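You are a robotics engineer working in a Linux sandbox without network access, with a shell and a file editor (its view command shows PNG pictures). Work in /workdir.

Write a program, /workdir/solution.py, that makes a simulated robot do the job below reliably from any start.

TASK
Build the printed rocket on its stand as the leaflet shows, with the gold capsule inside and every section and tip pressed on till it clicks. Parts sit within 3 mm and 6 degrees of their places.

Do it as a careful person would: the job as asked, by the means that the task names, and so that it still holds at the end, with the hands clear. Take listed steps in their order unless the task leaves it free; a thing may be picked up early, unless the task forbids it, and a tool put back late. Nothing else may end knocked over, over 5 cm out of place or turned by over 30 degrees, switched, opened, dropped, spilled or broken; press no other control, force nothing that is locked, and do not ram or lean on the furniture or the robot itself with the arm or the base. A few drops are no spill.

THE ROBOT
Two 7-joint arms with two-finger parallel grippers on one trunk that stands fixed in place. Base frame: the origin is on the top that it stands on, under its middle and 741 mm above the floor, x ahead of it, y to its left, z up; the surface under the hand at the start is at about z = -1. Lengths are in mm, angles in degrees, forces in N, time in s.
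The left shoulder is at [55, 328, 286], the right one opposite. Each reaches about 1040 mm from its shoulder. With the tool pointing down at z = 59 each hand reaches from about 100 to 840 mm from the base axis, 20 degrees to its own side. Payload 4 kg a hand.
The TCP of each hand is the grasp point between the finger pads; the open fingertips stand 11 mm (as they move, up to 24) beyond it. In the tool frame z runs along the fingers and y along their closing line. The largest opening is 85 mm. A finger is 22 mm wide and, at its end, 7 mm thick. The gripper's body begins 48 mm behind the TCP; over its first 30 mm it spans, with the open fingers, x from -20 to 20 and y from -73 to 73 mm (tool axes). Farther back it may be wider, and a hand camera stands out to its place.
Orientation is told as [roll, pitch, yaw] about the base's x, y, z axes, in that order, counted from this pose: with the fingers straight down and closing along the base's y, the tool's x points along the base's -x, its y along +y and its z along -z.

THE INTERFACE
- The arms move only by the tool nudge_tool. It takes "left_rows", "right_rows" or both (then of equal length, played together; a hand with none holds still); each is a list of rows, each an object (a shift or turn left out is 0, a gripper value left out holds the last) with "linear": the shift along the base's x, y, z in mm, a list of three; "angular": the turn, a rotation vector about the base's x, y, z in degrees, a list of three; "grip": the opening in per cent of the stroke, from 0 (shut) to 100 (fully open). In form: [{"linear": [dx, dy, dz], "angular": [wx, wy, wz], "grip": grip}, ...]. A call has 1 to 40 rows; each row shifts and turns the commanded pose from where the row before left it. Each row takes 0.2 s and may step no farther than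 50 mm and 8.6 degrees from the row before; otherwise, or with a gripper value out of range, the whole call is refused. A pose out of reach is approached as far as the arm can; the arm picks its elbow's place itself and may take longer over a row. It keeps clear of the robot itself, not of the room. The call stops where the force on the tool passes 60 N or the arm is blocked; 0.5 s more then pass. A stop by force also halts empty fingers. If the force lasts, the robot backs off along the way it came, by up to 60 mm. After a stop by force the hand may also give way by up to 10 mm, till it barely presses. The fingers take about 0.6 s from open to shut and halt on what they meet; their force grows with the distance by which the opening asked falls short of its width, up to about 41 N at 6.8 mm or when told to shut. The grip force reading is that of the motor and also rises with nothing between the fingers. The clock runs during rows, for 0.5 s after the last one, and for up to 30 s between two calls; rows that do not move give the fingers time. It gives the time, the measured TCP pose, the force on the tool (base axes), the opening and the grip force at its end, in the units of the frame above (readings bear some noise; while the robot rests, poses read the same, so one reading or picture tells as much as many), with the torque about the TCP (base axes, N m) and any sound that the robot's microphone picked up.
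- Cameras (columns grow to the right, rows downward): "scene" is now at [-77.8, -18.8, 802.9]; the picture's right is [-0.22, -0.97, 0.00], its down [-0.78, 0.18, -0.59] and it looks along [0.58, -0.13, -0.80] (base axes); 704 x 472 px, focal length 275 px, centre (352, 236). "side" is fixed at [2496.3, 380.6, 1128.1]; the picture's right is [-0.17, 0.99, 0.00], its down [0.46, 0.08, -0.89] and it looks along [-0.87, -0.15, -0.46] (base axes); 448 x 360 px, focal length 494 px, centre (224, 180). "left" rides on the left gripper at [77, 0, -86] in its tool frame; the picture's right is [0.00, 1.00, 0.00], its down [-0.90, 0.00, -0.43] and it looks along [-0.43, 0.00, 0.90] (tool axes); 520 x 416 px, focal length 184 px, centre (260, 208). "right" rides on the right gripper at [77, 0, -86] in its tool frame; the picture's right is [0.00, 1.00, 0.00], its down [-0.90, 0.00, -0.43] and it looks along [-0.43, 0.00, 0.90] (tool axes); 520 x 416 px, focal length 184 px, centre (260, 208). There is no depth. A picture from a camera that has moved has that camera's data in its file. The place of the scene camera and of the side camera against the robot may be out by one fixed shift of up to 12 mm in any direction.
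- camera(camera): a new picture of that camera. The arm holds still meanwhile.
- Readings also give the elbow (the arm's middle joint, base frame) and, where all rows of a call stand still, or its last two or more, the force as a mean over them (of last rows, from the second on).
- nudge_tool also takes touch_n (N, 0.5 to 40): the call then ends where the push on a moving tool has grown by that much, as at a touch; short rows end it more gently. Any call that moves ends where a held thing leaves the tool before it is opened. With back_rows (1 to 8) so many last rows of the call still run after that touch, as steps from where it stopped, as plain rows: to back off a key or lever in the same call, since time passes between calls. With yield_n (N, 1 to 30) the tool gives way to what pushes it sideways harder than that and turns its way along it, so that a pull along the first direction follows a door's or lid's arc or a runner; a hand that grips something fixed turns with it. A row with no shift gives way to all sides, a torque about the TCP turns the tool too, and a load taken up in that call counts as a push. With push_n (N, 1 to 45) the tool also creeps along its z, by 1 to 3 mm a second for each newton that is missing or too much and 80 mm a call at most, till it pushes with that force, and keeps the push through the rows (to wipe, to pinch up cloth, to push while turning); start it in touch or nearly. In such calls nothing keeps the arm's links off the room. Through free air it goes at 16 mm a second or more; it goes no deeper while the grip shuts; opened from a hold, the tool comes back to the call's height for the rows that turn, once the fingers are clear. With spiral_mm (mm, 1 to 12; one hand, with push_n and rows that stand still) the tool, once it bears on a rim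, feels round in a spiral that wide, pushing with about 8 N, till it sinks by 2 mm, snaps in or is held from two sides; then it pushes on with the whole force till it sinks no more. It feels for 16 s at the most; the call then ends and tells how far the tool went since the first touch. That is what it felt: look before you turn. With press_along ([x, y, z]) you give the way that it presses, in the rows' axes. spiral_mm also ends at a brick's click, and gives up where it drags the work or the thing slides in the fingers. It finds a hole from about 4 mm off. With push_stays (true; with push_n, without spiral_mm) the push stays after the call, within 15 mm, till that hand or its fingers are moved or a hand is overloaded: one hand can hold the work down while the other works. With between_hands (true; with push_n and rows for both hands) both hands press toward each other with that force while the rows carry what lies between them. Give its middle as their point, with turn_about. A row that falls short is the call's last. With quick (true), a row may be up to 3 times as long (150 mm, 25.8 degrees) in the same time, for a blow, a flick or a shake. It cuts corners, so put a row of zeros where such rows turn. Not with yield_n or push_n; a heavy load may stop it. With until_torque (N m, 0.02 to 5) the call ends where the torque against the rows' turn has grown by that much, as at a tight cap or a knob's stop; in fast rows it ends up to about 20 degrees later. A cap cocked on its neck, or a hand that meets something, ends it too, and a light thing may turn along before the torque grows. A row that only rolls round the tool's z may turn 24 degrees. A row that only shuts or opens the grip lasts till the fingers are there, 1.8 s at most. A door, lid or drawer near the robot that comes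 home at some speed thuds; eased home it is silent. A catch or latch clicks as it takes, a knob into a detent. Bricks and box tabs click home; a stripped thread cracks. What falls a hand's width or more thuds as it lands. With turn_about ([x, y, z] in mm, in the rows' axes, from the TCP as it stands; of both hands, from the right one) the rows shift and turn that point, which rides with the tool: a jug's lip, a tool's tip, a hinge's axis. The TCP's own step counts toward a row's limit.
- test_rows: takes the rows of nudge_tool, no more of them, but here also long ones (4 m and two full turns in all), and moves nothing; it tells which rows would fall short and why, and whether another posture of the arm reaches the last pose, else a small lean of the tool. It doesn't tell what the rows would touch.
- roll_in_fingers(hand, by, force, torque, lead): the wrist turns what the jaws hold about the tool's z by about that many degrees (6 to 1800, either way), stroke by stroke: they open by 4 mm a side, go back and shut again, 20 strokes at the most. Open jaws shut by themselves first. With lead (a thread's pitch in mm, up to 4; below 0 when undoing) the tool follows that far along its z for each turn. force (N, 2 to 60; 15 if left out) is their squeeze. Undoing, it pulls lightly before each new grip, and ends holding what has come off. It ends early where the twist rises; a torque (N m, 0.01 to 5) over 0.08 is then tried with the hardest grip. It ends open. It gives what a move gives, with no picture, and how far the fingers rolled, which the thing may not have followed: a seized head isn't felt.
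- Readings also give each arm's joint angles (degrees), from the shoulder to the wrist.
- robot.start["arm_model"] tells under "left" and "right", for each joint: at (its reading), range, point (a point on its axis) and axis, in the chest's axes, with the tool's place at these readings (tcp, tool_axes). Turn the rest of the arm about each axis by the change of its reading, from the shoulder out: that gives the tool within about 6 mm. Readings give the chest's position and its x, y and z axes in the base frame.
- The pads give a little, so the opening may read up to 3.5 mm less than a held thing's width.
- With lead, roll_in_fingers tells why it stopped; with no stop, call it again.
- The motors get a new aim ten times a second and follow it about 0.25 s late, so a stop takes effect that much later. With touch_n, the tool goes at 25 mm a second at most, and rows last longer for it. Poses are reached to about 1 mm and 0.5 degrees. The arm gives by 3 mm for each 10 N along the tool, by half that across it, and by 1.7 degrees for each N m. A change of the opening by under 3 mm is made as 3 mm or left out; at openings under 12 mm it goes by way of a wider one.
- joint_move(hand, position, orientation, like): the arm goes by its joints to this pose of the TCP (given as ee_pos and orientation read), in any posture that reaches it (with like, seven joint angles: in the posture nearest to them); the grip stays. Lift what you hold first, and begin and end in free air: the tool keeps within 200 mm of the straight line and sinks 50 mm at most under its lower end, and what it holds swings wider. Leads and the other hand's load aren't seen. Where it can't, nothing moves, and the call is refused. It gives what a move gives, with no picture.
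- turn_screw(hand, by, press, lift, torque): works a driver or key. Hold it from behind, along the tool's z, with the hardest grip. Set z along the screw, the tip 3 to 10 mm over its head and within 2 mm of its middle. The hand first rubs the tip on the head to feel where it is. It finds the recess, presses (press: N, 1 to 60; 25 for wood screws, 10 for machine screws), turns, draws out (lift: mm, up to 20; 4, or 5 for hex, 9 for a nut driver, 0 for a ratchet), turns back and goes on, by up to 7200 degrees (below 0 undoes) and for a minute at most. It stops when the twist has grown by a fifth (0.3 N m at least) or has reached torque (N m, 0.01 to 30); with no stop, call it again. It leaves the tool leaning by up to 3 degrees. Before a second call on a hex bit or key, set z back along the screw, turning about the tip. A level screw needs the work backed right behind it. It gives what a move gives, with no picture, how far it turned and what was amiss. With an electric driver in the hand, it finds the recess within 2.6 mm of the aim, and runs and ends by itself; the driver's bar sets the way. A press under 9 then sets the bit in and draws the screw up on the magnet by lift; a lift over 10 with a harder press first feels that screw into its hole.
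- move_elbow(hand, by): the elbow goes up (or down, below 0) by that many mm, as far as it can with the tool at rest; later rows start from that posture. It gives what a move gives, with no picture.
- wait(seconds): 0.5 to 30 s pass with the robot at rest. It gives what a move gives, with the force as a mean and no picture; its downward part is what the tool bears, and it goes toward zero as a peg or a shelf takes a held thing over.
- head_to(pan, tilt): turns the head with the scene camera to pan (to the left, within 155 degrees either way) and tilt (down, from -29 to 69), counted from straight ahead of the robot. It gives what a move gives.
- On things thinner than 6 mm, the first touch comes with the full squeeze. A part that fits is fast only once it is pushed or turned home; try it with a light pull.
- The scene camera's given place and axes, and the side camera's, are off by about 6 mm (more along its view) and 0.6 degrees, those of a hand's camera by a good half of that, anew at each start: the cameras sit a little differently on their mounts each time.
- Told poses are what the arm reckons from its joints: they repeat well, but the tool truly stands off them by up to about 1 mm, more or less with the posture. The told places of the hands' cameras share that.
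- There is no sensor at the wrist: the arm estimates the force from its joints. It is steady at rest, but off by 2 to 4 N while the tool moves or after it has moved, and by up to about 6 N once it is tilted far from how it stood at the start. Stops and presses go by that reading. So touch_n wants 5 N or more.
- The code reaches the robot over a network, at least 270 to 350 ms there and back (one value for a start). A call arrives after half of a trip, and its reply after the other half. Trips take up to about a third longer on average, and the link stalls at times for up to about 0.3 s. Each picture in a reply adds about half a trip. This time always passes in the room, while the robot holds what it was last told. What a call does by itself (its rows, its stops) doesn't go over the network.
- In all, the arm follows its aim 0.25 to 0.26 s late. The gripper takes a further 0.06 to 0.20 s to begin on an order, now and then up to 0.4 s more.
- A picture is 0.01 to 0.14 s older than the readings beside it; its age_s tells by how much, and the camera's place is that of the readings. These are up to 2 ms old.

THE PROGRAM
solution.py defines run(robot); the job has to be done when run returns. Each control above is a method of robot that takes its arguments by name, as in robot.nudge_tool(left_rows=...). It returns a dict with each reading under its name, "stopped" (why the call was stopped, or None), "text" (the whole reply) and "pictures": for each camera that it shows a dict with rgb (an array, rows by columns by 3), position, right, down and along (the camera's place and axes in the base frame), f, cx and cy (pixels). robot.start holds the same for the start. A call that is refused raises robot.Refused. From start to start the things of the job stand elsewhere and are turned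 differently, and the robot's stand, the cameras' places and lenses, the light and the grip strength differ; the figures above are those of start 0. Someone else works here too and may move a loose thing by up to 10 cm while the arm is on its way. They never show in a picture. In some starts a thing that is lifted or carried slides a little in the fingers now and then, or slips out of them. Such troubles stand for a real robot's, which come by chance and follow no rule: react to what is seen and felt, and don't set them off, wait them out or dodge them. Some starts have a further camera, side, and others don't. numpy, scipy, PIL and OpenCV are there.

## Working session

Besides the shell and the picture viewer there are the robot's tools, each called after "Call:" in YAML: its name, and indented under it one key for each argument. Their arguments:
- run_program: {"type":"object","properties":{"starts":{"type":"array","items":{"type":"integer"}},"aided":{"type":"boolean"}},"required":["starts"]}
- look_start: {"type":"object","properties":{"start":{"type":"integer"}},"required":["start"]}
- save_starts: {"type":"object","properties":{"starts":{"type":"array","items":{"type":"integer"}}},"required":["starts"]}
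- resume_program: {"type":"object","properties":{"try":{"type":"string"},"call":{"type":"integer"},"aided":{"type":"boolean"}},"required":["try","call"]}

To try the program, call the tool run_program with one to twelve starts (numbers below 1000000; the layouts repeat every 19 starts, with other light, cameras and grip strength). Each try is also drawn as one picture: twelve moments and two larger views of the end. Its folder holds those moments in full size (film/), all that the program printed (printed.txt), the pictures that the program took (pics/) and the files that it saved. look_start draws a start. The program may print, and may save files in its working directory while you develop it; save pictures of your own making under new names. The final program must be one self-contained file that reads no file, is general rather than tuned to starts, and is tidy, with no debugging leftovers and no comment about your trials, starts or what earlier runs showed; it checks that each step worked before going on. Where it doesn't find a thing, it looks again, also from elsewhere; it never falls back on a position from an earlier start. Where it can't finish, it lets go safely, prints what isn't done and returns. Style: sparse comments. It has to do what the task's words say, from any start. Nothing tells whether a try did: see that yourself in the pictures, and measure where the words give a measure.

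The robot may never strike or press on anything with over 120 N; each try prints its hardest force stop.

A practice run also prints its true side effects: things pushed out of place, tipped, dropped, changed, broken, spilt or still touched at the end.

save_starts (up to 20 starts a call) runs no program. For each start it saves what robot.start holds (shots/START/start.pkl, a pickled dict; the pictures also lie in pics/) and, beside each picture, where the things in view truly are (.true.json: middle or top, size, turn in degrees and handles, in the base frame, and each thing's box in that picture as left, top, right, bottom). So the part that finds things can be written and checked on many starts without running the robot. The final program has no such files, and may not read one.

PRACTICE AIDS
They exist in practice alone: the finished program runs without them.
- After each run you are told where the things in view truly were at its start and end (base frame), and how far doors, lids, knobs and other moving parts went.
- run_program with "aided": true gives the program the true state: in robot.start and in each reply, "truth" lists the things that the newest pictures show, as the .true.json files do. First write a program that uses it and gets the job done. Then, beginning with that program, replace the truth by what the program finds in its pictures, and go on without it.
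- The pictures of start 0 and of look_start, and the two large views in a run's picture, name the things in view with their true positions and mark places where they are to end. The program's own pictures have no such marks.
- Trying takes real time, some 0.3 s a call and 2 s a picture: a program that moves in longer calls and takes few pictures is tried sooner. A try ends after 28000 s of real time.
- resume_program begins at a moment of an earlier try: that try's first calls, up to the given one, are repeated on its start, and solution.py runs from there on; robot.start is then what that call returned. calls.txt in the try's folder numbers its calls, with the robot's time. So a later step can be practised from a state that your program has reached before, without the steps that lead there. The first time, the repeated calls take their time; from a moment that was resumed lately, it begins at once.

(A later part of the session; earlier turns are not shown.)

```bash
cd /workdir/dev && sed -n 1,330p src/j_job.py
```

```text
# ---------------------------------------------------------------- the job

ORDER = ["tail", *["fin"] * 4, "collar", "booster", "booster", "tip", "tip", "tank", "band", "cabin", "capsule", "nose"]
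# How a part goes onto its base, and the force with which the fingers that hold it push it down.
SLIDES, CLICKS, TIGHT = 12, 20, 36
Joint = collections.namedtuple("Joint", "base seats depth fit")
JOINTS = {
    "tail": Joint("stand", [pose((0, 0, 22))], 14, SLIDES),
    "fin": Joint("tail", [turned(Z, a) @ pose((13.5, 0, 6)) for a in (0, 90, 180, 270)], 44, SLIDES),
    "collar": Joint("tail", [pose((0, 0, 50))], 8, CLICKS),
    "booster": Joint("stand", [pose((k, k, 22)) for k in (PIN, -PIN)], 16, SLIDES),
    "tip": Joint("booster", [pose((0, 0, 62))], 7, TIGHT),
    "tank": Joint("collar", [pose((0, 0, 13))], 8, CLICKS),
    "band": Joint("tank", [pose((0, 0, 36))], 8, CLICKS),
    "cabin": Joint("band", [pose((0, 0, 13))], 8, CLICKS),
    "capsule": Joint("cabin", [pose((0, 0, 26))], 8, SLIDES),
    "nose": Joint("cabin", [pose((0, 0, 26))], 8, CLICKS),
}
PROBES = np.array([(0, 0, 0), (0, 0, 0), (1, 0, 0), (-1, 0, 0), (0, 1, 0), (0, -1, 0), (2, 0, 0), (-2, 0, 0)])
SURVEY = [(480, -230), (200, -200), (220, 80), (520, 80), (800, 120), (820, -170)]


class Job:
    def __init__(self, robot):
        self.rig = Rig(robot)
        shoulders = [arm.shoulder for arm in self.rig.arms.values()]
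        self.scene = Scene({**self.rig.mounts, "scene": np.eye(4)}, shoulders)
        starts = [p for h in HANDS for p in spine(self.rig.arms[h], self.rig.joints(h))]
        self.outline = np.vstack([*(disc(*p[:2], 60) for p in starts), disc(-100, 0, 60),
                                  *(disc(x, p[1], 90) for p in shoulders for x in (p[0], 280))])
        self.hand, self.calibrated, self.not_home, self.located = "right", set(), [], False
        self.lost_at = self.grasped = self.table = None

    def space(self, without=None):
        scene = self.scene
        solids = scene.solids([b for b in scene.bodies() if b is not without])
        if not scene.built:
            solids.append(np.array(box((-300, 1300), (-800, 800), (LEAFLET.high[2] + 10,))))
        return Space(scene.floor, solids, self.outline, scene.wall_side())

    def planner(self, without=None):
        handicaps = {h: 8 * (h != self.hand) + 8 * (h == "left") + 8 * (h not in self.calibrated) for h in HANDS}
        return Planner(self.rig, self.space(without), self.scene.scale, handicaps, 40 * bool(without))

    def look(self):
        view = self.rig.look(self.hand)
        view.held = list(self.scene.held)
        return view

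    def travel(self, q):
        loads = [self.scene.points(b, b.shape.corners[::3]) for b in self.scene.held]
        self.rig.travel(self.hand, q, self.space(), loads)

    def use(self, hand):
        if hand != self.hand:
            self.travel(self.rig.parked[self.hand])
            self.hand = hand
        if hand not in self.calibrated:
            self.calibrate([])

    def choose_parking(self, hand, planner):
        side = self.rig.arms[hand].shoulder[1]
        places = lattice((160, 240, 280), np.array([0.9, 1, 1.3, 1.6]) * side, [325])
        options = [(0.1 * p[0] - 0.1 * abs(p[1]) - sum(0.3 * min(400, norm((p - b.p)[:2])) for b in self.scene.built),
                    pose(p, tool_axes(yaw))) for p in places for yaw in range(0, 360, 45)]
        q = planner.best(hand, options, 85)[2]
        self.rig.parked[hand] = self.rig.joints(hand) if q is None else q

    # ------------------------------------------------------------ looking round

    def look_at(self, spot, distance, planner, wish=lambda R: 0):
        options, mount, space = [], self.scene.mounts[self.hand][:3, 3], planner.space
        for yaw, lean in lattice(range(0, 360, 30), (0, 20, 40, -20)):
            R = tool_axes(yaw, lean)
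            T = pose(spot - R @ (mount + distance * unit((-0.15, 0, 1))), R)
            rise = max(0, 22 - space.headroom(apply(T, np.vstack(hand_points(85)))))
            hidden = space.above(np.linspace(spot, apply(T, mount) + rise * Z, 40)[4:], 0) < 0
            options.append((wish(R) + 0.3 * abs(lean) + 0.1 * rise + 40 * hidden, shifted(T, rise * Z)))
        q = planner.best(self.hand, options, 85)[2]
        if q is None:
            return []
        self.travel(q)
        return [self.look()]

    def look_round(self, spot):
        """Close views of a spot from different sides."""
        planner, views = self.planner(), []

        def sameness(R):
            turn = min([norm(to_rotvec(R @ v.tool[:3, :3].T)) for v in views] + [150])
            tilt = min([angle_between(R[:, 2], v.tool[:3, 2]) for v in views] + [45])
            return 0.3 * (150 - turn) + 1.2 * (45 - tilt)

        self.rig.grip(self.hand, 85)
        for _ in range(3):
            views += self.look_at(spot, 200, planner, sameness) or self.look_at(spot, 330, planner, sameness)
        return views

    def get_clear(self):
        """Finds the leaflet in the first pictures, raises both hands over it and parks the left one."""
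        rig, scene, pictures = self.rig, self.scene, self.rig.last["pictures"]
        overview = View("scene", pictures["scene"], rig.camera_pose(pictures["scene"]), 0)
        scene.find_leaflet([overview, *(rig.view(h, pictures[h]) for h in HANDS)])
        self.widen_outline([(570, 150), (570, -290)], 130)
        planner = self.planner()
        for hand in HANDS:
            rise = 4 - planner.space.headroom(apply(rig.tool(hand), hand_points(85)[0]))
            if rise > 0:
                rig.shift(hand, rise * Z)
            rig.duck(hand)
        self.choose_parking("left", planner)
        try:
            rig.travel("left", rig.parked["left"], planner.space)
        except Failed:
            rig.parked["left"] = rig.joints("left")

    def overview(self, distance):
        planner = self.planner()
        self.rig.grip(self.hand, 85)
        return [view for x, y in SURVEY for view in self.look_at(np.array([x, y, 0]), distance, planner)]

    def survey(self):
        """Finds the leaflet, the stand and the parts."""
        rig, scene = self.rig, self.scene
        scene.mounts.update(rig.mounts)
        scene.scale, scene.floor, scene.built, scene.loose, scene.racks = 1.0, -4.0, [], [], []
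        views = [self.look()] + self.overview(rig.random.uniform(400, 450))
        scene.find_leaflet(views)
        scene.find_stand(views)
        if not scene.built:
            raise Failed("the stand was not found")
        scene.find_leaflet(views)
        scene.find_missing(views)
        for body in scene.loose:
            body.sure = True
        self.widen_outline([b.p for b in scene.loose + scene.built], 160)
        self.table = ConvexHull([b.p[:2] for b in scene.loose + scene.built] + [a.shoulder[:2] for a in rig.arms.values()])
        self.calibrate(views)
        self.choose_parking("right", self.planner())

    def find_rocket(self):
        """Finds the stand anew, and takes along what has been built on it."""
        scene, built = self.scene, self.scene.built
        scene.built = []
        try:
            stand = scene.find("stand", self.overview(self.rig.random.uniform(380, 450)), 0.25, built[0].p)
        finally:
            scene.built = built
        if stand:
            move = pose((stand.p - built[0].p) * (1, 1, 0) + built[0].p, stand.T[:3, :3])
            move = max((move @ turned(Z, a) @ inv(built[0].T) for a in (0, 180)), key=np.trace)
            for body in built:
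                body.T = move @ body.T

    def widen_outline(self, places, radius):
        """Takes in the room around those places, short of the wall, and more of it on the side away from the wall."""
        points, way = np.vstack([disc(p[0], p[1], radius) for p in places]), self.scene.wall_side()[0]
        for leaflet in self.scene.leaflet:
            points -= np.maximum(0, (points - leaflet.p) @ way - 190)[:, None] * way
        shoulders = [disc(*arm.shoulder[:2], 90) for arm in self.rig.arms.values()]
        self.outline = np.vstack([self.outline, points, np.vstack([points, *shoulders]) - 250 * way * Y])
        self.outline = self.outline[ConvexHull(self.outline[:, :2]).vertices]

    def calibrate(self, views):
        """Finds the true mount of the hand's camera from close views of the stand."""
        scene, first = self.scene, not self.calibrated
        stand = scene.built[0] if first else scene.built[0].moved(scene.built[0].T)
        others, near = [b for b in scene.bodies() if b.kind != "stand"], self.look_round(stand.p + 20 * Z)
        for reaches in ((12, 8, 6, 4, 3), (3, 2, 1.5, 1.5)):
            scene.fit([(v, stand) for v in views + near], {stand: [2, 2, 2, 0, 0, 2]}, others, reaches,
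                      camera=MOUNT_SPREAD, scale=0.02 * first, drift=0.3)
        for view in near:
            scene.fit([(view, stand)], {}, others, [1.5])
            if stand.score < 0.35:
                scene.mounts[self.hand], self.located = self.rig.mounts[self.hand], False
                raise Failed(f"the {self.hand} camera does not show the stand as expected")
        if first:
            for body in scene.loose + scene.racks:
                body.T = shifted(body.T, (stand.p[2] - scene.floor) * Z)
            scene.floor = stand.p[2]
        self.calibrated.add(self.hand)

    def inspect(self, kind, spot, body=None):
        """Looks closely at how a part lies near spot, or whether a lost one lies there."""
        scene, views = self.scene, self.look_round(spot)
        scene.loose = [b for b in scene.loose if b is not body]
        for view in views:
            scene.forget_moved(view)
        hints = [shifted(self.seat_pose(*s), dz * Z) @ turned(Z, spin) for s in self.open_seats(kind)
                 for dz in (0, 6) for spin in range(0, 90 if kind == "tail" else 1, 15)]
        body = scene.examine(kind, spot, views, hints)
        if body:
            body.sure = True
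            scene.loose.append(body)
            self.widen_outline([body.p], 160)
        scene.find_missing(views, 0.55)
        return body is not None

    def search(self, kind):
        """Looks for a lost part, first where it was last known and then all over the table."""
        scene, lost_at, self.lost_at = self.scene, self.lost_at, None
        if lost_at is not None and self.inspect(kind, lost_at * (1, 1, 0) + 20 * Z):
            return
        for hand, distance in ((self.hand, 330), (HANDS[self.hand == "right"], 280)):
            self.use(hand)
            self.rig.grip(hand, 85)
            planner, here, views = self.planner(), self.rig.tool(hand)[:3, 3], []
            spots = lattice((150, 400, 650, 880), (-520, -290, -50, 200, 400), [0]) + self.rig.random.uniform(-40, 40, 3) * (1, 1, 0)
            for spot in sorted(spots[planner.space.within(spots[:, None]) > 50], key=lambda p: norm(p - here)):
                for view in self.look_at(spot, distance, planner):
                    views.append(view)
                    scene.forget_moved(view)
                    scene.find_missing(views[-4:], 0.45)
                if kind not in scene.missing():
                    return self.widen_outline([b.p for b in scene.loose], 160)
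            evidence = {v: scene.evidence(v, kind, scene.bodies()) for v in views}
            if any(self.inspect(kind, spot) for spot, _ in itertools.islice(scene.sightings(kind, evidence), 3)):
                return

    # ------------------------------------------------------------ picking and setting down

    def rise(self, space, least=0.0):
        """Straight up till the hand and its load are clear for travel."""
        rig, hand = self.rig, self.hand
        loads = [self.scene.points(b, b.shape.corners) for b in self.scene.held]
        height = 4 - space.headroom(apply(rig.aims[hand], np.vstack([*hand_points(round(rig.opening(hand))), *loads])))
        if max(height, least) > 1:
            rig.shift(hand, max(height, least) * Z, 22, ease=1)

    def pick(self, body, plan, space):
        """Takes up a loose part; gives False where it no longer lies as the plan had it."""
        rig, scene, hand = self.rig, self.scene, plan.hand
        self.use(hand)
        rig.grip(hand, plan.opening)
        self.travel(plan.over_source)
        self.lost_at, body.sure, on_body = body.p, False, inv(body.T) @ plan.source
        view = self.look()
        there = scene.confirm(body, view, True)
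        scene.refresh(view)
        if not there or body not in scene.loose or not self.planner(body).fits(body.T @ on_body, plan.opening - 2, 1):
            return False
        lowest = apply(plan.source, hand_points(round(plan.opening))[0])[:, 2].min()
        gap = scene.points(body, body.shape.corners)[:, 2].max() + 8 - lowest
        rig.line(hand, shifted(body.T @ on_body, gap * Z), 20)
        if not scene.confirm(body, self.look(), False):
            self.rise(space)
            return False
        grasp = body.T @ on_body
        if norm(grasp[:2, 3] - rig.tool(hand)[:2, 3]) > 1.5:
            rig.line(hand, shifted(grasp, gap * Z))
        if rig.lower(hand, grasp, 5, 8) > 2.5:
            raise Failed(f"the fingers met something beside the {body.kind}")
        rig.grip(hand, 0)
        if abs(rig.opening(hand) + 0.7 - plan.width) > 3:
            raise Failed(f"the fingers did not close on the {body.kind} as planned")
        scene.loose.remove(body)
        self.grasped = shifted(inv(plan.grasp), (inv(rig.tool(hand)) @ grasp)[:3, 3] * (1, 0, 1))
        scene.held = [Body(body.kind, self.grasped, hand)]
        rig.holding = hand, rig.opening(hand)
        self.check_held(self.look())
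        self.rise(space)
        return True

    def check_held(self, view):
        """Fits the held part; tells whether it has slid in the fingers."""
        scene, held = self.scene, self.scene.held[0]
        spin = 3 * abs(held.axis) * (held.kind == "tail")
        firm = held.moved(self.grasped)
        scene.fit([(view, firm)], {firm: [0.3, 0.3, 0.3, 0.3 + spin[0], 0.5, 0.3 + spin[2]]}, scene.built, (3, 2, 1.5))
        best, pivot = firm, pose((0, 0, fingertip(view.opening) - 8))
        points, normals, outline = scene.visible_edges(view, firm, [*scene.built, Body(gripper(view.opening), np.eye(4), view.hand)])
        for dx, dz, turn in [(0, 0, 0), *(lattice((-5, 0, 5), (0, 6, 12), (-12, 0, 12)) if firm.score < 0.5 else [])]:
            slid = held.moved(shifted(pivot @ turned(Y, turn) @ inv(pivot) @ firm.T, (dx, 0, dz)))
            scene.fit([(view, slid)], {slid: [4, 0.3, 4, 0.5 + spin[0], 8, 0.5 + spin[2]]}, scene.built, (12, 8, 4, 2, 1.5))
            before, after = (view.pixels(apply(scene.to_camera(view, b), points[outline])) for b in (firm, slid))
            moved = abs(np.sum((after - before) * normals[outline], 1)).max(initial=0)
            if slid.score > max(best.score, firm.score + 0.08, 0.28 + 0.72 * firm.score, 0.5) and moved > 1.5:
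                best = slid
        self.firm = firm.score
        held.T, held.score = best.T, best.score
        if best is not firm:
            self.grasped = best.T
        return best is not firm

    def carry(self, targets, planner):
        """Takes the held part over one of the targets; gives the part's pose there."""
        held = self.scene.held[0]
        for _ in range(4):
            grasp = inv(held.T)
            options = [(slant((T @ grasp)[:3, :3], 75), T @ grasp) for target in targets for T in copies(held.kind, target)]
            for leeway in (0, 1):
                _, tool, q = planner.best(self.hand, options, self.rig.opening(self.hand) + 9,
                                          planner.load(held.kind, grasp), leeway=leeway)
                if q is not None:
                    break
            else:
                raise Failed(f"the {held.kind} cannot be put there as it is held")
            self.travel(q)
            view = self.look()
            if not self.check_held(view):
                return tool @ inv(grasp), view
        raise Failed(f"the {held.kind} does not stay put in the fingers")

    def release(self, least=0.0):
        rig, scene = self.rig, self.scene
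        rig.unload(self.hand)
        rig.holding, scene.held = None, []
        rig.grip(self.hand, max(14, rig.opening(self.hand) + 8))
        self.rise(self.space(), least)

    def free_spots(self, planner, count):
        """Open places on the table among the parts, within easy reach."""
        space, shoulder, edges = planner.space, self.rig.arms["right"].shoulder, self.table.equations
        spots = lattice(range(100, 700, 15), range(-450, 300, 15), [0])
        spots = spots[(spots[:, :2] @ edges[:, :2].T + edges[:, 2]).max(1) < -10]
        free = cv2.distanceTransform(np.uint8(space.maps[0] < space.floor + 1), cv2.DIST_L2, 3)
        room = free[tuple(np.int32(spots[:, :2] - space.CORNER).T)]
        cost, chosen = 0.1 * abs(norm(spots[:, :2] - shoulder[:2]) - 450) - np.minimum(room, 100), []
        for i in np.argsort(cost):
            if room[i] > 42 and len(chosen) < count and all(norm(spots[i] - c) > 80 for c in chosen):
                chosen.append(spots[i])
        return chosen

    def lying_at(self, kind, R, spot, lift=0.0):
        yaws = range(0, 360, 30) if kind == "fin" or abs(R[2, 2]) < 0.99 else range(0, 90 if kind == "tail" else 1, 15)
        return [self.scene.resting(kind, rot(Z, yaw) @ R, spot, lift) for yaw in yaws]

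    def set_down(self, targets, planner):
```

```bash
cd /workdir/dev && sed -n 331,640p src/j_job.py
```

```text
        rig, scene, held = self.rig, self.scene, self.scene.held[0]
        T, view = self.carry(targets, planner)
        scene.refresh(view)
        body = Body(held.kind, T)
        if self.space().above(scene.points(body, held.shape.corners), 2) < -2:
            raise Failed("the place to set it down is taken")
        rig.line(self.hand, shifted(T, 12 * Z) @ inv(held.T), 20)
        rig.lower(self.hand, shifted(T, -3 * Z) @ inv(held.T))
        rig.unload(self.hand)
        self.lost_at, body.sure = body.p, any(abs(R[2, 2] - T[2, 2]) < 0.03 for R in RESTS[body.kind])
        scene.loose.append(body)
        self.release()

    def stage(self, body, seats, planner):
        """Moves a part that cannot be seated from where it lies to a place or a side from which it can."""
        kind, fallback = body.kind, None
        rests = sorted((R for R in RESTS[kind] if R[2, 2] > -0.9), key=lambda R: -R[2, 2])
        for leeway, spot, R in itertools.product((0, 1), self.free_spots(planner, 3), rests):
            # A lying tip is stood up on the rim of its base, from where it rights itself.
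            on_rim = kind == "tip" and R[2, 2] > 0 > body.axis[2]
            poses = self.lying_at(kind, rot(Y, 22 * on_rim) @ R, spot, 2 * on_rim)
            plan = planner.transfer(body, [b.T for b in poses], False, 200, leeway)
            if plan:
                fallback = fallback or (plan, [b.T for b in poses])
                targets = [b.T for b in poses if on_rim or planner.transfer(b, seats, True, 200)]
                plan = planner.transfer(body, targets, False, 100 * leeway, leeway)
                if plan:
                    break
        else:
            if not fallback:
                return self.drag(body, planner)
            plan, targets = fallback
        if self.pick(body, plan, planner.space):
            self.set_down(targets, planner)

    def hover(self, points, opening, planner, way=np.zeros(3)):
        """Takes the fingertips over one of the points, with room to move on by way; gives the tool's pose on it."""
        axes = [tool_axes(yaw, lean) for yaw, lean in lattice(range(0, 360, 15), (0, 8, -8, 16, -16, 24, -24, 40))]
        tools = [pose(p - R[:, 2] * fingertip(opening), R) for p in points for R in axes]
        options = [(3 * slant(T[:3, :3]), T) for T in tools
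                   if not way.any() or all(planner.fits(shifted(T, k * way), opening) for k in (0, 0.5, 1))]
        plans = {h: planner.best(h, options, opening) for h in HANDS}
        hand = min(HANDS, key=lambda h: plans[h][0] + planner.handicaps[h])
        _, tool, q = plans[hand]
        if q is not None:
            self.use(hand)
            self.rig.grip(hand, opening)
            self.travel(q)
        return tool

    def drag(self, body, planner):
        """Draws a part that the fingers cannot get round toward open room, with their tips on its top."""
        rig, scene, space, middle = self.rig, self.scene, planner.space, self.scene.middle(body)
        corners, ways = scene.points(body, body.shape.corners), disc(0, 0, 36)
        crowding = [np.mean([space.height(corners + k * way, 3) > corners[:, 2].min() + 1 for k in (0.3, 0.6, 1)])
                    - 0.2 * unit(way) @ unit(middle - scene.built[0].p) + 0.1 * rig.random.random() for way in ways]
        tops = middle + np.vstack([0 * Z, disc(0, 0, 7)[::4]])
        tops[:, 2] = Space(scene.floor, scene.solids([body]), self.outline, scene.wall_side()).height(tops, 0)
        for way in ways[np.argsort(crowding)[:5]]:
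            tool = self.hover(tops[tops[:, 2] > middle[2]], 0, planner, way)
            if tool is not None:
                rig.line(self.hand, shifted(tool, 12 * Z), 15)
                rig.lower(self.hand, shifted(tool, -9 * Z), 1, 5)
                rig.line(self.hand, shifted(rig.tool(self.hand), way - 2 * Z), 3, touch_n=15)
                body.sure = False
                return self.release()
        raise Failed(f"the {body.kind} is out of reach")

    # ------------------------------------------------------------ assembling

    def seat_pose(self, base, seat):
        return base.T @ pose(seat[:3, 3] * self.scene.scale, seat[:3, :3])

    def open_seats(self, kind):
        built, joint = self.scene.built, JOINTS[kind]
        return [(base, seat) for base in built if base.kind == joint.base for seat in joint.seats
                if all(norm(b.p - self.seat_pose(base, seat)[:3, 3]) > 8 for b in built if b.kind == kind)]

    def sight_rocket(self, view, part):
        """Ties the rocket as built so far to the view; gives a copy of one part with its play fitted too."""
        scene, own = self.scene, part.moved(part.T)
        scene.fit([(view, b) for b in scene.built], {tuple(scene.built): [1.5, 1.5, 0, 0, 0, 1.5]},
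                  scene.bodies() + scene.held, drift=(0.7, 0.7, 0.4))
        self.match = np.average([b.score for b in scene.built], weights=[b.seen for b in scene.built])
        if self.match < 0.35:
            self.located = False
            raise Failed("the rocket is not where it was")
        own.T, others = part.T, [b for b in scene.bodies() + scene.held if b is not part]
        scene.fit([(view, own)], {own: [0.4, 0.4, 0, 0, 0, 2 * (part.kind in ("tail", "fin"))]}, others, (3, 2, 1.5))
        return own

    def insert(self, seats, planner):
        """Lines the held part up over its seat and lowers it in; gives its pose there."""
        rig, scene, hand, held = self.rig, self.scene, self.hand, self.scene.held[0]
        T, view = self.carry([self.seat_pose(*s) for s in seats], planner)
        base, _ = min(seats, key=lambda s: norm(self.seat_pose(*s)[:3, 3] - T[:3, 3]))
        on_base, joint, as_planned = inv(base.T) @ T, JOINTS[held.kind], held.axis
        depth, seen = joint.depth * scene.scale, self.sight_rocket(view, base)

        def aim(height, offset=0.0):
            return shifted(seen.T @ on_base @ inv(held.T), height * Z + offset - view.drift)

        def check_grasp(view):
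            if self.check_held(view) and angle_between(held.axis, as_planned) > 7:
                raise Failed(f"the {held.kind} has turned in the fingers")

        over = max([depth] + [scene.points(b, b.shape.high)[2] - T[2, 3] for b in scene.built if b.kind == "capsule"]) + 4
        rig.line(hand, aim(over + 2), 15)
        for i, offset in enumerate(PROBES @ T[:3, :3].T):
            for _ in range(3):
                view = self.look()
                check_grasp(view)
                seen = self.sight_rocket(view, base)
                miss = norm(aim(over)[:2, 3] - rig.tool(hand)[:2, 3])
                rig.line(hand, aim(over, offset), 5, settle=3)
                if miss < 3:
                    break
            unloaded, sunk = rig.force(hand), 0
            if rig.lower(hand, aim(depth - 4, offset)) > 1.8 and (joint.fit == TIGHT or joint.fit == CLICKS and i % 3 == 2):
                sunk = rig.push(hand, aim(0, offset), 14 + i, unloaded)
            if rig.tool(hand)[2, 3] < aim(depth - 2.2)[2, 3] or joint.fit == TIGHT and sunk > 0.7:
                break
            rig.line(hand, aim(over), 5)
        else:
            raise Failed(f"the {held.kind} does not go in")
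        if joint.fit == TIGHT:
            rig.push(hand, aim(0, offset), joint.fit, unloaded)
        elif not rig.snapped and (rig.lower(hand, aim(-2.5, offset), 2.5) > 4 or joint.fit == CLICKS):
            rig.push(hand, rig.tool(hand), joint.fit, unloaded)
        return base.T @ on_base

    def verify(self, body):
        """Looks whether a part that was let go is on its seat, and how high; if not, it counts as lost."""
        scene, view, best = self.scene, self.look(), body.moved(body.T)
        self.sight_rocket(view, body)
        for height in np.arange(0, JOINTS[body.kind].depth + 2, 3):
            fitted = body.moved(shifted(body.T, height * Z))
            if height < 7 or best.score < 0.6:
                scene.fit([(view, fitted)], {fitted: [0.5, 0.5, 2, 0, 0, 2]}, [b for b in scene.bodies() if b is not body], (3, 2, 1.5))
            best = fitted if fitted.score > best.score + 0.02 else best
        self.fitted = best.p - body.p, best.score
        shows = view.colours[COLOURS[body.kind]][(scene.mask(view, [best]) > 0) & ~scene.covered(view, [])]
        if best.score < 0.4 or shows.sum() <= 0.2 * shows.size or norm((best.p - body.p)[:2]) > 3.5:
            raise Failed(f"the {body.kind} is not on its seat")
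        return best.p[2] - body.p[2]

    def press(self, body, height, force):
        """Presses a part that stands that high over its seat home, from above."""
        rig, scene = self.rig, self.scene
        opening, top = {"nose": 16, "tip": 8}.get(body.kind, 0), body.shape.high * Z + 14 * X * (body.kind == "fin")
        if opening:
            top = np.interp(opening / 2 / scene.scale, *body.shape.lathes[0][1][::-1].T) * Z
        tool = self.hover([scene.points(body, top) + height * Z], opening, self.planner(body))
        if tool is None:
            raise Failed(f"the {body.kind} cannot be reached from above")
        view, hand = self.look(), self.hand
        tool = shifted(tool, -body.p)
        tool = shifted(tool, self.sight_rocket(view, body).p - view.drift)
        rig.line(hand, shifted(tool, 9 * Z), 10, settle=3)
        unloaded = rig.force(hand)
        if any(rig.lower(hand, shifted(tool, -beyond * Z)) > 1 for beyond in (5, 9 + max(height, 0))):
            rig.push(hand, tool, force, unloaded)
        self.release(20)

    def drive_home(self, body, height):
        clicks = JOINTS[body.kind].fit != SLIDES
        for force in (44, 52, 0) if clicks else (12, 0):
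            if clicks and self.rig.snapped:
                return
            height = self.verify(body) if height is None else height
            if not clicks and height < 4:
                return
            if force:
                self.press(body, height, force)
            height = None
        self.not_home.append(body.kind)

    def found_seated(self, body, seats):
        """The pose on a seat of a lost part that has come to rest over it, or None."""
        for T in seats:
            offset = inv(T) @ body.T
            if offset[2, 2] > 0.985 and norm(offset[:2, 3]) < 3 and -3 < offset[2, 3] < JOINTS[body.kind].depth + 2:
                return T @ turned(Z, heading(offset[:3, 0]) * (body.kind == "tail"))
        return None

    def add(self, kind):
        """One attempt at the next part of that kind; tells whether it is on."""
        scene = self.scene
        if kind in scene.missing():
            self.search(kind)
        for body in [b for b in scene.loose if b.kind == kind and not b.sure]:
            self.inspect(kind, scene.middle(body), body)
        parts, seats = [b for b in scene.loose if b.kind == kind], self.open_seats(kind)
        if not parts:
            raise Failed(f"the {kind} was not found")
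        targets = [self.seat_pose(*s) for s in seats]
        for body in [b for b in parts if norm((scene.middle(b) - scene.built[0].p)[:2]) < 95] or parts:
            planner, T = self.planner(body), self.found_seated(body, targets)
            plan = planner.transfer(body, targets, True)
            if plan or T is not None:
                break
        else:
            self.stage(body, targets, planner)
            return False
        if T is not None:
            scene.loose.remove(body)
            return self.secure(Body(kind, T), body.p[2] - T[2, 3])
        self.rig.snapped = False
        if not self.pick(body, plan, planner.space):
            return False
        return self.secure(Body(kind, self.insert(seats, planner)))

    def secure(self, body, height=None):
        """Lets go of a part on its seat and sees to it that it is home; if that fails, it counts as lost."""
        self.scene.built.append(body)
        try:
            self.release()
            self.drive_home(body, height)
        except Failed:
            self.scene.built.remove(body)
            self.lost_at = body.p
            raise
        self.lost_at = None
        return True

    def recover(self, attempt):
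        """Sets down whatever the hand still holds, and raises the hand."""
        rig, scene = self.rig, self.scene
        if scene.held and not rig.holding:
            scene.held, self.lost_at = [], rig.tool(self.hand)[:3, 3]
            rig.robot.wait(seconds=2)
        if not scene.held:
            return self.release()
        planner, held = self.planner(), scene.held[0]
        rig.unload(self.hand)
        self.rise(planner.space)
        rests, lift = (RESTS[held.kind], 0) if attempt < 2 else ([(rig.tool(self.hand) @ held.T)[:3, :3]], 3 * (attempt - 2))
        self.set_down([b.T for spot in self.free_spots(planner, 2 + attempt) for R in rests
                       for b in self.lying_at(held.kind, R, spot, lift)], planner)

    def persist(self, name, step, attempts):
        """Tries a step till it gives True, freeing the hand after each failure."""
        for _ in range(attempts):
            try:
                if not self.located:
                    self.find_rocket() if self.calibrated else self.survey()
                    self.located = True
                if step():
                    return True
            except (Failed, self.rig.robot.Refused) as failure:
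                print(f"{name}: {failure}")
                if not self.free_hand():
                    break
        return False

    def free_hand(self):
        for attempt in range(6):
            try:
                self.recover(attempt)
                return True
            except (Failed, self.rig.robot.Refused) as failure:
                print(f"letting go: {failure}")
        return False

    def review(self):
        """Looks the finished rocket over from several sides and names what is amiss."""
        scene = self.scene
        views = self.look_round(scene.built[0].p + 90 * Z)
        for body in scene.built:
            fitted = body.moved(body.T)
            scene.fit([(v, fitted) for v in views], {fitted: [2, 2, 2, 2, 2, 2 * has_heading(body)]},
                      [b for b in scene.bodies() if b is not body])
            shift, turn = norm(fitted.p - body.p), norm(to_rotvec((fitted.T @ inv(body.T))[:3, :3]))
            self.reviewed(body.kind, fitted.p - body.p, "%.1f seen %.0f score %.2f" % (turn, fitted.seen, fitted.score))
            if fitted.seen > 40 and (shift > 3 or turn > 6 or fitted.score < 0.25):
                print(f"Not sure: the {body.kind} seems {shift:.1f} mm and {turn:.0f} degrees off its place.")
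        return True

    def reviewed(self, *a):
        pass

    def park(self):
        self.travel(self.rig.parked[self.hand])
        return True

    def build(self):
        self.get_clear()
        todo = list(ORDER)
        while todo and self.persist(todo[0], lambda: self.add(todo[0]), 14):
            todo.pop(0)
        if not todo:
            self.persist("last look", self.review, 2)
        if self.located and not self.scene.held:
            self.persist("parking", self.park, 2)
        if todo:
            print("Not done, still to be put on:", ", ".join(todo))
        if self.not_home:
            print("Not done, pressed on but not home:", ", ".join(self.not_home))
        if not todo and not self.not_home:
            print("The rocket is built.")


def run(robot):
    try:
        Job(robot).build()
    except (Failed, robot.Refused) as failure:
        print(f"Not done, the rocket could not be begun: {failure}")
```

Call:
run_program:
  starts: [8,9,10,11,12,13]
  aided: true

```text
start 8: the program ran to its end; ended at 989 s after 510 calls; force stops 0; side effects: none; picture: runs/033_start8/film.png
truly, at the start (base frame, mm): rocket stand middle [524.0, 26.0, 16.0], turned 107.0 degrees; tail section middle [364.0, 68.0, 26.0], turned -142.0 degrees; fin middle [274.0, -31.0, 22.0], turned 26.0 degrees; fin middle [259.0, 0.0, 22.0], turned 26.0 degrees; fin middle [243.0, 32.0, 22.0], turned 26.0 degrees; fin middle [227.0, 63.0, 22.0], turned 26.0 degrees; capsule middle [724.0, -205.0, 9.0], turned 105.0 degrees; booster middle [794.0, -114.0, 31.0], turned -35.0 degrees; booster middle [661.0, -28.0, 31.0], turned -137.0 degrees; collar middle [370.0, -260.0, 7.0], turned -82.0 degrees; tank section middle [647.0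, -223.0, 19.0], turned -144.0 degrees; band middle [824.0, -42.0, 7.0], turned 67.0 degrees; cabin section middle [368.0, -72.0, 14.0], turned -137.0 degrees; nose cone middle [567.0, -122.0, 17.0], turned -113.0 degrees; booster tip middle [132.0, -132.0, 6.0], turned 83.0 degrees; booster tip middle [164.0, 26.0, 6.0], turned -6.0 degrees
truly, at the end (base frame, mm): rocket stand middle [524.0, 26.0, 16.0], turned 107.0 degrees; tail section middle [524.0, 26.0, 48.0], turned -163.0 degrees; fin middle [559.0, 37.0, 46.0], turned 17.0 degrees; fin middle [489.0, 16.0, 46.0], turned -163.0 degrees; fin middle [535.0, -9.0, 46.0], turned -73.0 degrees; fin middle [514.0, 61.0, 46.0], turned 107.0 degrees; capsule middle [524.0, 27.0, 170.0], turned 140.0 degrees; booster middle [490.0, 44.0, 53.0], turned -134.0 degrees; collar middle [524.0, 26.0, 79.0], turned -95.0 degrees; tank section middle [524.0, 26.0, 104.0], turned -98.0 degrees; band middle [524.0, 26.0, 129.0], turned 86.0 degrees; cabin section middle [524.0, 26.0, 149.0], turned -179.0 degrees; nose cone middle [524.0, 26.0, 186.0], turned 59.0 degrees; booster tip middle [558.0, 8.0, 94.0], turned -69.0 degrees; booster tip middle [490.0, 44.0, 94.0], turned 178.0 degrees; leaflet middle [500.0, 295.0, 128.0], turned 13.0 degrees
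Not sure: the fin seems 3.2 mm and 1 degrees off its place.
The rocket is built.

start 9: the program ran to its end; ended at 445 s after 237 calls; force stops 0; side effects: none; picture: runs/033_start9/film.png
truly, at the start (base frame, mm): rocket stand middle [457.0, -4.0, 13.0], turned -83.0 degrees; tail section middle [283.0, -237.0, 23.0], turned -12.0 degrees; fin middle [352.0, -57.0, 20.0], turned 31.0 degrees; fin middle [334.0, -27.0, 20.0], turned 31.0 degrees; fin middle [315.0, 4.0, 20.0], turned 31.0 degrees; fin middle [297.0, 35.0, 20.0], turned 31.0 degrees; capsule middle [654.0, 33.0, 6.0], turned 79.0 degrees; booster middle [453.0, 151.0, 28.0], turned 1.0 degrees; booster middle [842.0, 19.0, 28.0], turned -177.0 degrees; collar middle [394.0, 128.0, 5.0], turned -157.0 degrees; tank section middle [589.0, 62.0, 16.0], turned 142.0 degrees; band middle [667.0, -95.0, 5.0], turned -111.0 degrees; cabin section middle [780.0, 67.0, 11.0], turned -165.0 degrees; nose cone middle [745.0, -6.0, 14.0], turned -68.0 degrees; booster tip middle [518.0, 131.0, 4.0], turned 27.0 degrees; booster tip middle [314.0, -122.0, 4.0], turned 167.0 degrees
truly, at the end (base frame, mm): rocket stand middle [457.0, -4.0, 13.0], turned -83.0 degrees; tail section middle [457.0, -4.0, 44.0], turned 7.0 degrees; fin middle [493.0, 1.0, 43.0], turned 7.0 degrees; fin middle [452.0, 32.0, 43.0], turned 97.0 degrees; fin middle [462.0, -39.0, 43.0], turned -83.0 degrees; fin middle [421.0, -8.0, 43.0], turned -173.0 degrees; capsule middle [654.0, 33.0, 6.0], turned 79.0 degrees; booster middle [487.0, -27.0, 50.0], turned -67.0 degrees; booster middle [427.0, 20.0, 50.0], turned 131.0 degrees; collar middle [457.0, -4.0, 76.0], turned -179.0 degrees;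 tank section middle [589.0, 62.0, 16.0], turned 142.0 degrees; band middle [667.0, -95.0, 5.0], turned -111.0 degrees; cabin section middle [780.0, 67.0, 11.0], turned -165.0 degrees; nose cone middle [745.0, -6.0, 14.0], turned -68.0 degrees; booster tip middle [518.0, 131.0, 4.0], turned 27.0 degrees; booster tip middle [314.0, -122.0, 4.0], turned 167.0 degrees
Not done, still to be put on: tip, tip, tank, band, cabin, capsule, nose

start 10: the program ran to its end; ended at 989 s after 507 calls; force stops 0; side effects: none; picture: runs/033_start10/film.png
truly, at the start (base frame, mm): rocket stand middle [457.0, -220.0, 20.0], turned -120.0 degrees; tail section middle [571.0, 29.0, 30.0], turned 23.0 degrees; fin middle [115.0, -174.0, 27.0], turned -23.0 degrees; fin middle [129.0, -141.0, 27.0], turned -23.0 degrees; fin middle [143.0, -108.0, 27.0], turned -23.0 degrees; fin middle [157.0, -76.0, 27.0], turned -23.0 degrees; capsule middle [531.0, -29.0, 12.0], turned -120.0 degrees; booster middle [747.0, 58.0, 36.0], turned -111.0 degrees; booster middle [396.0, -40.0, 36.0], turned -9.0 degrees; collar middle [312.0, -271.0, 11.0], turned -4.0 degrees; tank section middle [459.0, 30.0, 23.0], turned -113.0 degrees; band middle [335.0, -38.0, 11.0], turned -152.0 degrees; cabin section middle [833.0, -80.0, 17.0], turned 54.0 degrees; nose cone middle [687.0, -30.0, 21.0], turned 165.0 degrees; booster tip middle [290.0, -200.0, 9.0], turned 178.0 degrees; booster tip middle [207.0, 80.0, 9.0], turned 151.0 degrees
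truly, at the end (base frame, mm): rocket stand middle [458.0, -220.0, 20.0], turned -120.0 degrees; tail section middle [458.0, -220.0, 53.0], turned -28.0 degrees; fin middle [440.0, -254.0, 52.0], turned -118.0 degrees; fin middle [492.0, -238.0, 52.0], turned -28.0 degrees; fin middle [477.0, -186.0, 52.0], turned 62.0 degrees; fin middle [424.0, -202.0, 52.0], turned 152.0 degrees; capsule middle [458.0, -220.0, 183.0], turned -148.0 degrees; booster middle [469.0, -259.0, 59.0], turned -140.0 degrees; booster middle [447.0, -181.0, 59.0], turned 53.0 degrees; collar middle [458.0, -220.0, 87.0], turned 12.0 degrees; tank section middle [458.0, -220.0, 113.0], turned -156.0 degrees; band middle [458.0, -220.0, 139.0], turned -166.0 degrees; cabin section middle [458.0, -220.0, 160.0], turned -4.0 degrees; nose cone middle [458.0, -220.0, 200.0], turned 46.0 degrees; booster tip middle [447.0, -181.0, 103.0], turned 64.0 degrees; booster tip middle [469.0, -259.0, 103.0], turned -63.0 degrees
The rocket is built.

start 11: the program ran to its end; ended at 1023 s after 531 calls; force stops 0; side effects: none; picture: runs/033_start11/film.png
truly, at the start (base frame, mm): rocket stand middle [582.0, -20.0, 13.0], turned -71.0 degrees; tail section middle [217.0, -191.0, 23.0], turned 174.0 degrees; fin middle [295.0, -66.0, 20.0], turned -8.0 degrees; fin middle [301.0, -26.0, 20.0], turned -8.0 degrees; fin middle [306.0, 13.0, 20.0], turned -8.0 degrees; fin middle [312.0, 52.0, 20.0], turned -8.0 degrees; capsule middle [757.0, -287.0, 6.0], turned 19.0 degrees; booster middle [765.0, -143.0, 28.0], turned -141.0 degrees; booster middle [837.0, -145.0, 28.0], turned 34.0 degrees; collar middle [338.0, -265.0, 5.0], turned 152.0 degrees; tank section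 middle [496.0, -191.0, 16.0], turned -130.0 degrees; band middle [700.0, -100.0, 5.0], turned 94.0 degrees; cabin section middle [581.0, -199.0, 11.0], turned 121.0 degrees; nose cone middle [746.0, 11.0, 15.0], turned -175.0 degrees; booster tip middle [129.0, 21.0, 4.0], turned 116.0 degrees; booster tip middle [375.0, 80.0, 4.0], turned -121.0 degrees
truly, at the end (base frame, mm): rocket stand middle [582.0, -19.0, 13.0], turned -71.0 degrees; tail section middle [582.0, -19.0, 45.0], turned 109.0 degrees; fin middle [617.0, -8.0, 43.0], turned 19.0 degrees; fin middle [570.0, 15.0, 43.0], turned 109.0 degrees; fin middle [595.0, -53.0, 43.0], turned -71.0 degrees; fin middle [548.0, -31.0, 43.0], turned -161.0 degrees; booster middle [549.0, -3.0, 50.0], turned 179.0 degrees; booster middle [616.0, -36.0, 50.0], turned 144.0 degrees; collar middle [582.0, -19.0, 76.0], turned 171.0 degrees; tank section middle [582.0, -19.0, 100.0], turned -81.0 degrees; band middle [582.0, -19.0, 124.0], turned 129.0 degrees; cabin section middle [582.0, -19.0, 143.0], turned 123.0 degrees; nose cone middle [582.0, -19.0, 180.0], turned 156.0 degrees; booster tip middle [616.0, -36.0, 90.0], turned -96.0 degrees; booster tip middle [549.0, -3.0, 90.0], turned 151.0 degrees; leaflet middle [592.0, 220.0, 130.0], turned -10.0 degrees
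The rocket is built.

start 12: the program ran to its end; ended at 1103 s after 551 calls; force stops 0; side effects: none; picture: runs/033_start12/film.png
truly, at the start (base frame, mm): rocket stand middle [385.0, -104.0, 17.0], turned 80.0 degrees; tail section middle [63.0, 203.0, 27.0], turned -82.0 degrees; fin middle [239.0, -101.0, 24.0], turned -5.0 degrees; fin middle [242.0, -63.0, 24.0], turned -5.0 degrees; fin middle [245.0, -26.0, 24.0], turned -5.0 degrees; fin middle [248.0, 11.0, 24.0], turned -5.0 degrees; capsule middle [346.0, 22.0, 10.0], turned -132.0 degrees; booster middle [646.0, -112.0, 33.0], turned -51.0 degrees; booster middle [733.0, 27.0, 33.0], turned -36.0 degrees; collar middle [402.0, 21.0, 8.0], turned -168.0 degrees; tank section middle [285.0, -274.0, 20.0], turned -133.0 degrees; band middle [702.0, -273.0, 8.0], turned -134.0 degrees; cabin section middle [445.0, -254.0, 15.0], turned -101.0 degrees; nose cone middle [583.0, 32.0, 19.0], turned 69.0 degrees; booster tip middle [305.0, 68.0, 7.0], turned -82.0 degrees; booster tip middle [231.0, 72.0, 7.0], turned -160.0 degrees
truly, at the end (base frame, mm): rocket stand middle [385.0, -104.0, 17.0], turned 80.0 degrees; tail section middle [385.0, -104.0, 50.0], turned -10.0 degrees; fin middle [423.0, -111.0, 49.0], turned -10.0 degrees; fin middle [392.0, -67.0, 49.0], turned 80.0 degrees; fin middle [379.0, -142.0, 49.0], turned -100.0 degrees; fin middle [348.0, -98.0, 49.0], turned 170.0 degrees; booster middle [362.0, -71.0, 56.0], turned -90.0 degrees; booster middle [408.0, -137.0, 56.0], turned 60.0 degrees; collar middle [385.0, -104.0, 83.0], turned -162.0 degrees; tank section middle [385.0, -104.0, 108.0], turned -38.0 degrees; band middle [385.0, -104.0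, 134.0], turned -129.0 degrees; cabin section middle [385.0, -104.0, 154.0], turned -82.0 degrees; nose cone middle [385.0, -104.0, 193.0], turned 19.0 degrees; booster tip middle [362.0, -71.0, 98.0], turned 161.0 degrees; booster tip middle [408.0, -136.0, 99.0], turned -73.0 degrees; leaflet middle [496.0, 236.0, 126.0], turned 5.0 degrees
The rocket is built.

start 13: the program ran to its end; ended at 1066 s after 544 calls; force stops 0; side effects: none; picture: runs/033_start13/film.png
truly, at the start (base frame, mm): rocket stand middle [571.0, -224.0, 20.0], turned 29.0 degrees; tail section middle [369.0, -221.0, 31.0], turned -158.0 degrees; fin middle [271.0, -92.0, 27.0], turned -28.0 degrees; fin middle [288.0, -60.0, 27.0], turned -28.0 degrees; fin middle [306.0, -28.0, 27.0], turned -28.0 degrees; fin middle [323.0, 5.0, 27.0], turned -28.0 degrees; capsule middle [714.0, -144.0, 13.0], turned -95.0 degrees; booster middle [525.0, 75.0, 36.0], turned -105.0 degrees; booster middle [731.0, 17.0, 36.0], turned 112.0 degrees; collar middle [421.0, 22.0, 11.0], turned 138.0 degrees; tank section middle [953.0, -128.0, 23.0], turned 44.0 degrees; band middle [740.0, -49.0, 11.0], turned 166.0 degrees; cabin section middle [910.0, -20.0, 18.0], turned 176.0 degrees; nose cone middle [597.0, -83.0, 22.0], turned -24.0 degrees; booster tip middle [606.0, 13.0, 10.0], turned 94.0 degrees; booster tip middle [405.0, -82.0, 10.0], turned 132.0 degrees
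truly, at the end (base frame, mm): rocket stand middle [572.0, -224.0, 20.0], turned 29.0 degrees; tail section middle [572.0, -224.0, 54.0], turned -151.0 degrees; fin middle [606.0, -205.0, 52.0], turned 29.0 degrees; fin middle [553.0, -190.0, 52.0], turned 119.0 degrees; fin middle [591.0, -258.0, 52.0], turned -61.0 degrees; capsule middle [571.0, -224.0, 183.0], turned -125.0 degrees; booster middle [561.0, -263.0, 60.0], turned 164.0 degrees; booster middle [583.0, -185.0, 60.0], turned 6.0 degrees; collar middle [572.0, -224.0, 87.0], turned 121.0 degrees; tank section middle [572.0, -224.0, 113.0], turned 103.0 degrees; band middle [572.0, -224.0, 140.0], turned 120.0 degrees; cabin section middle [572.0, -224.0, 160.0], turned 70.0 degrees; nose cone middle [572.0, -224.0, 200.0], turned 13.0 degrees; booster tip middle [583.0, -185.0, 104.0], turned 100.0 degrees; booster tip middle [561.0, -263.0, 103.0], turned -102.0 degrees
The rocket is built.
```

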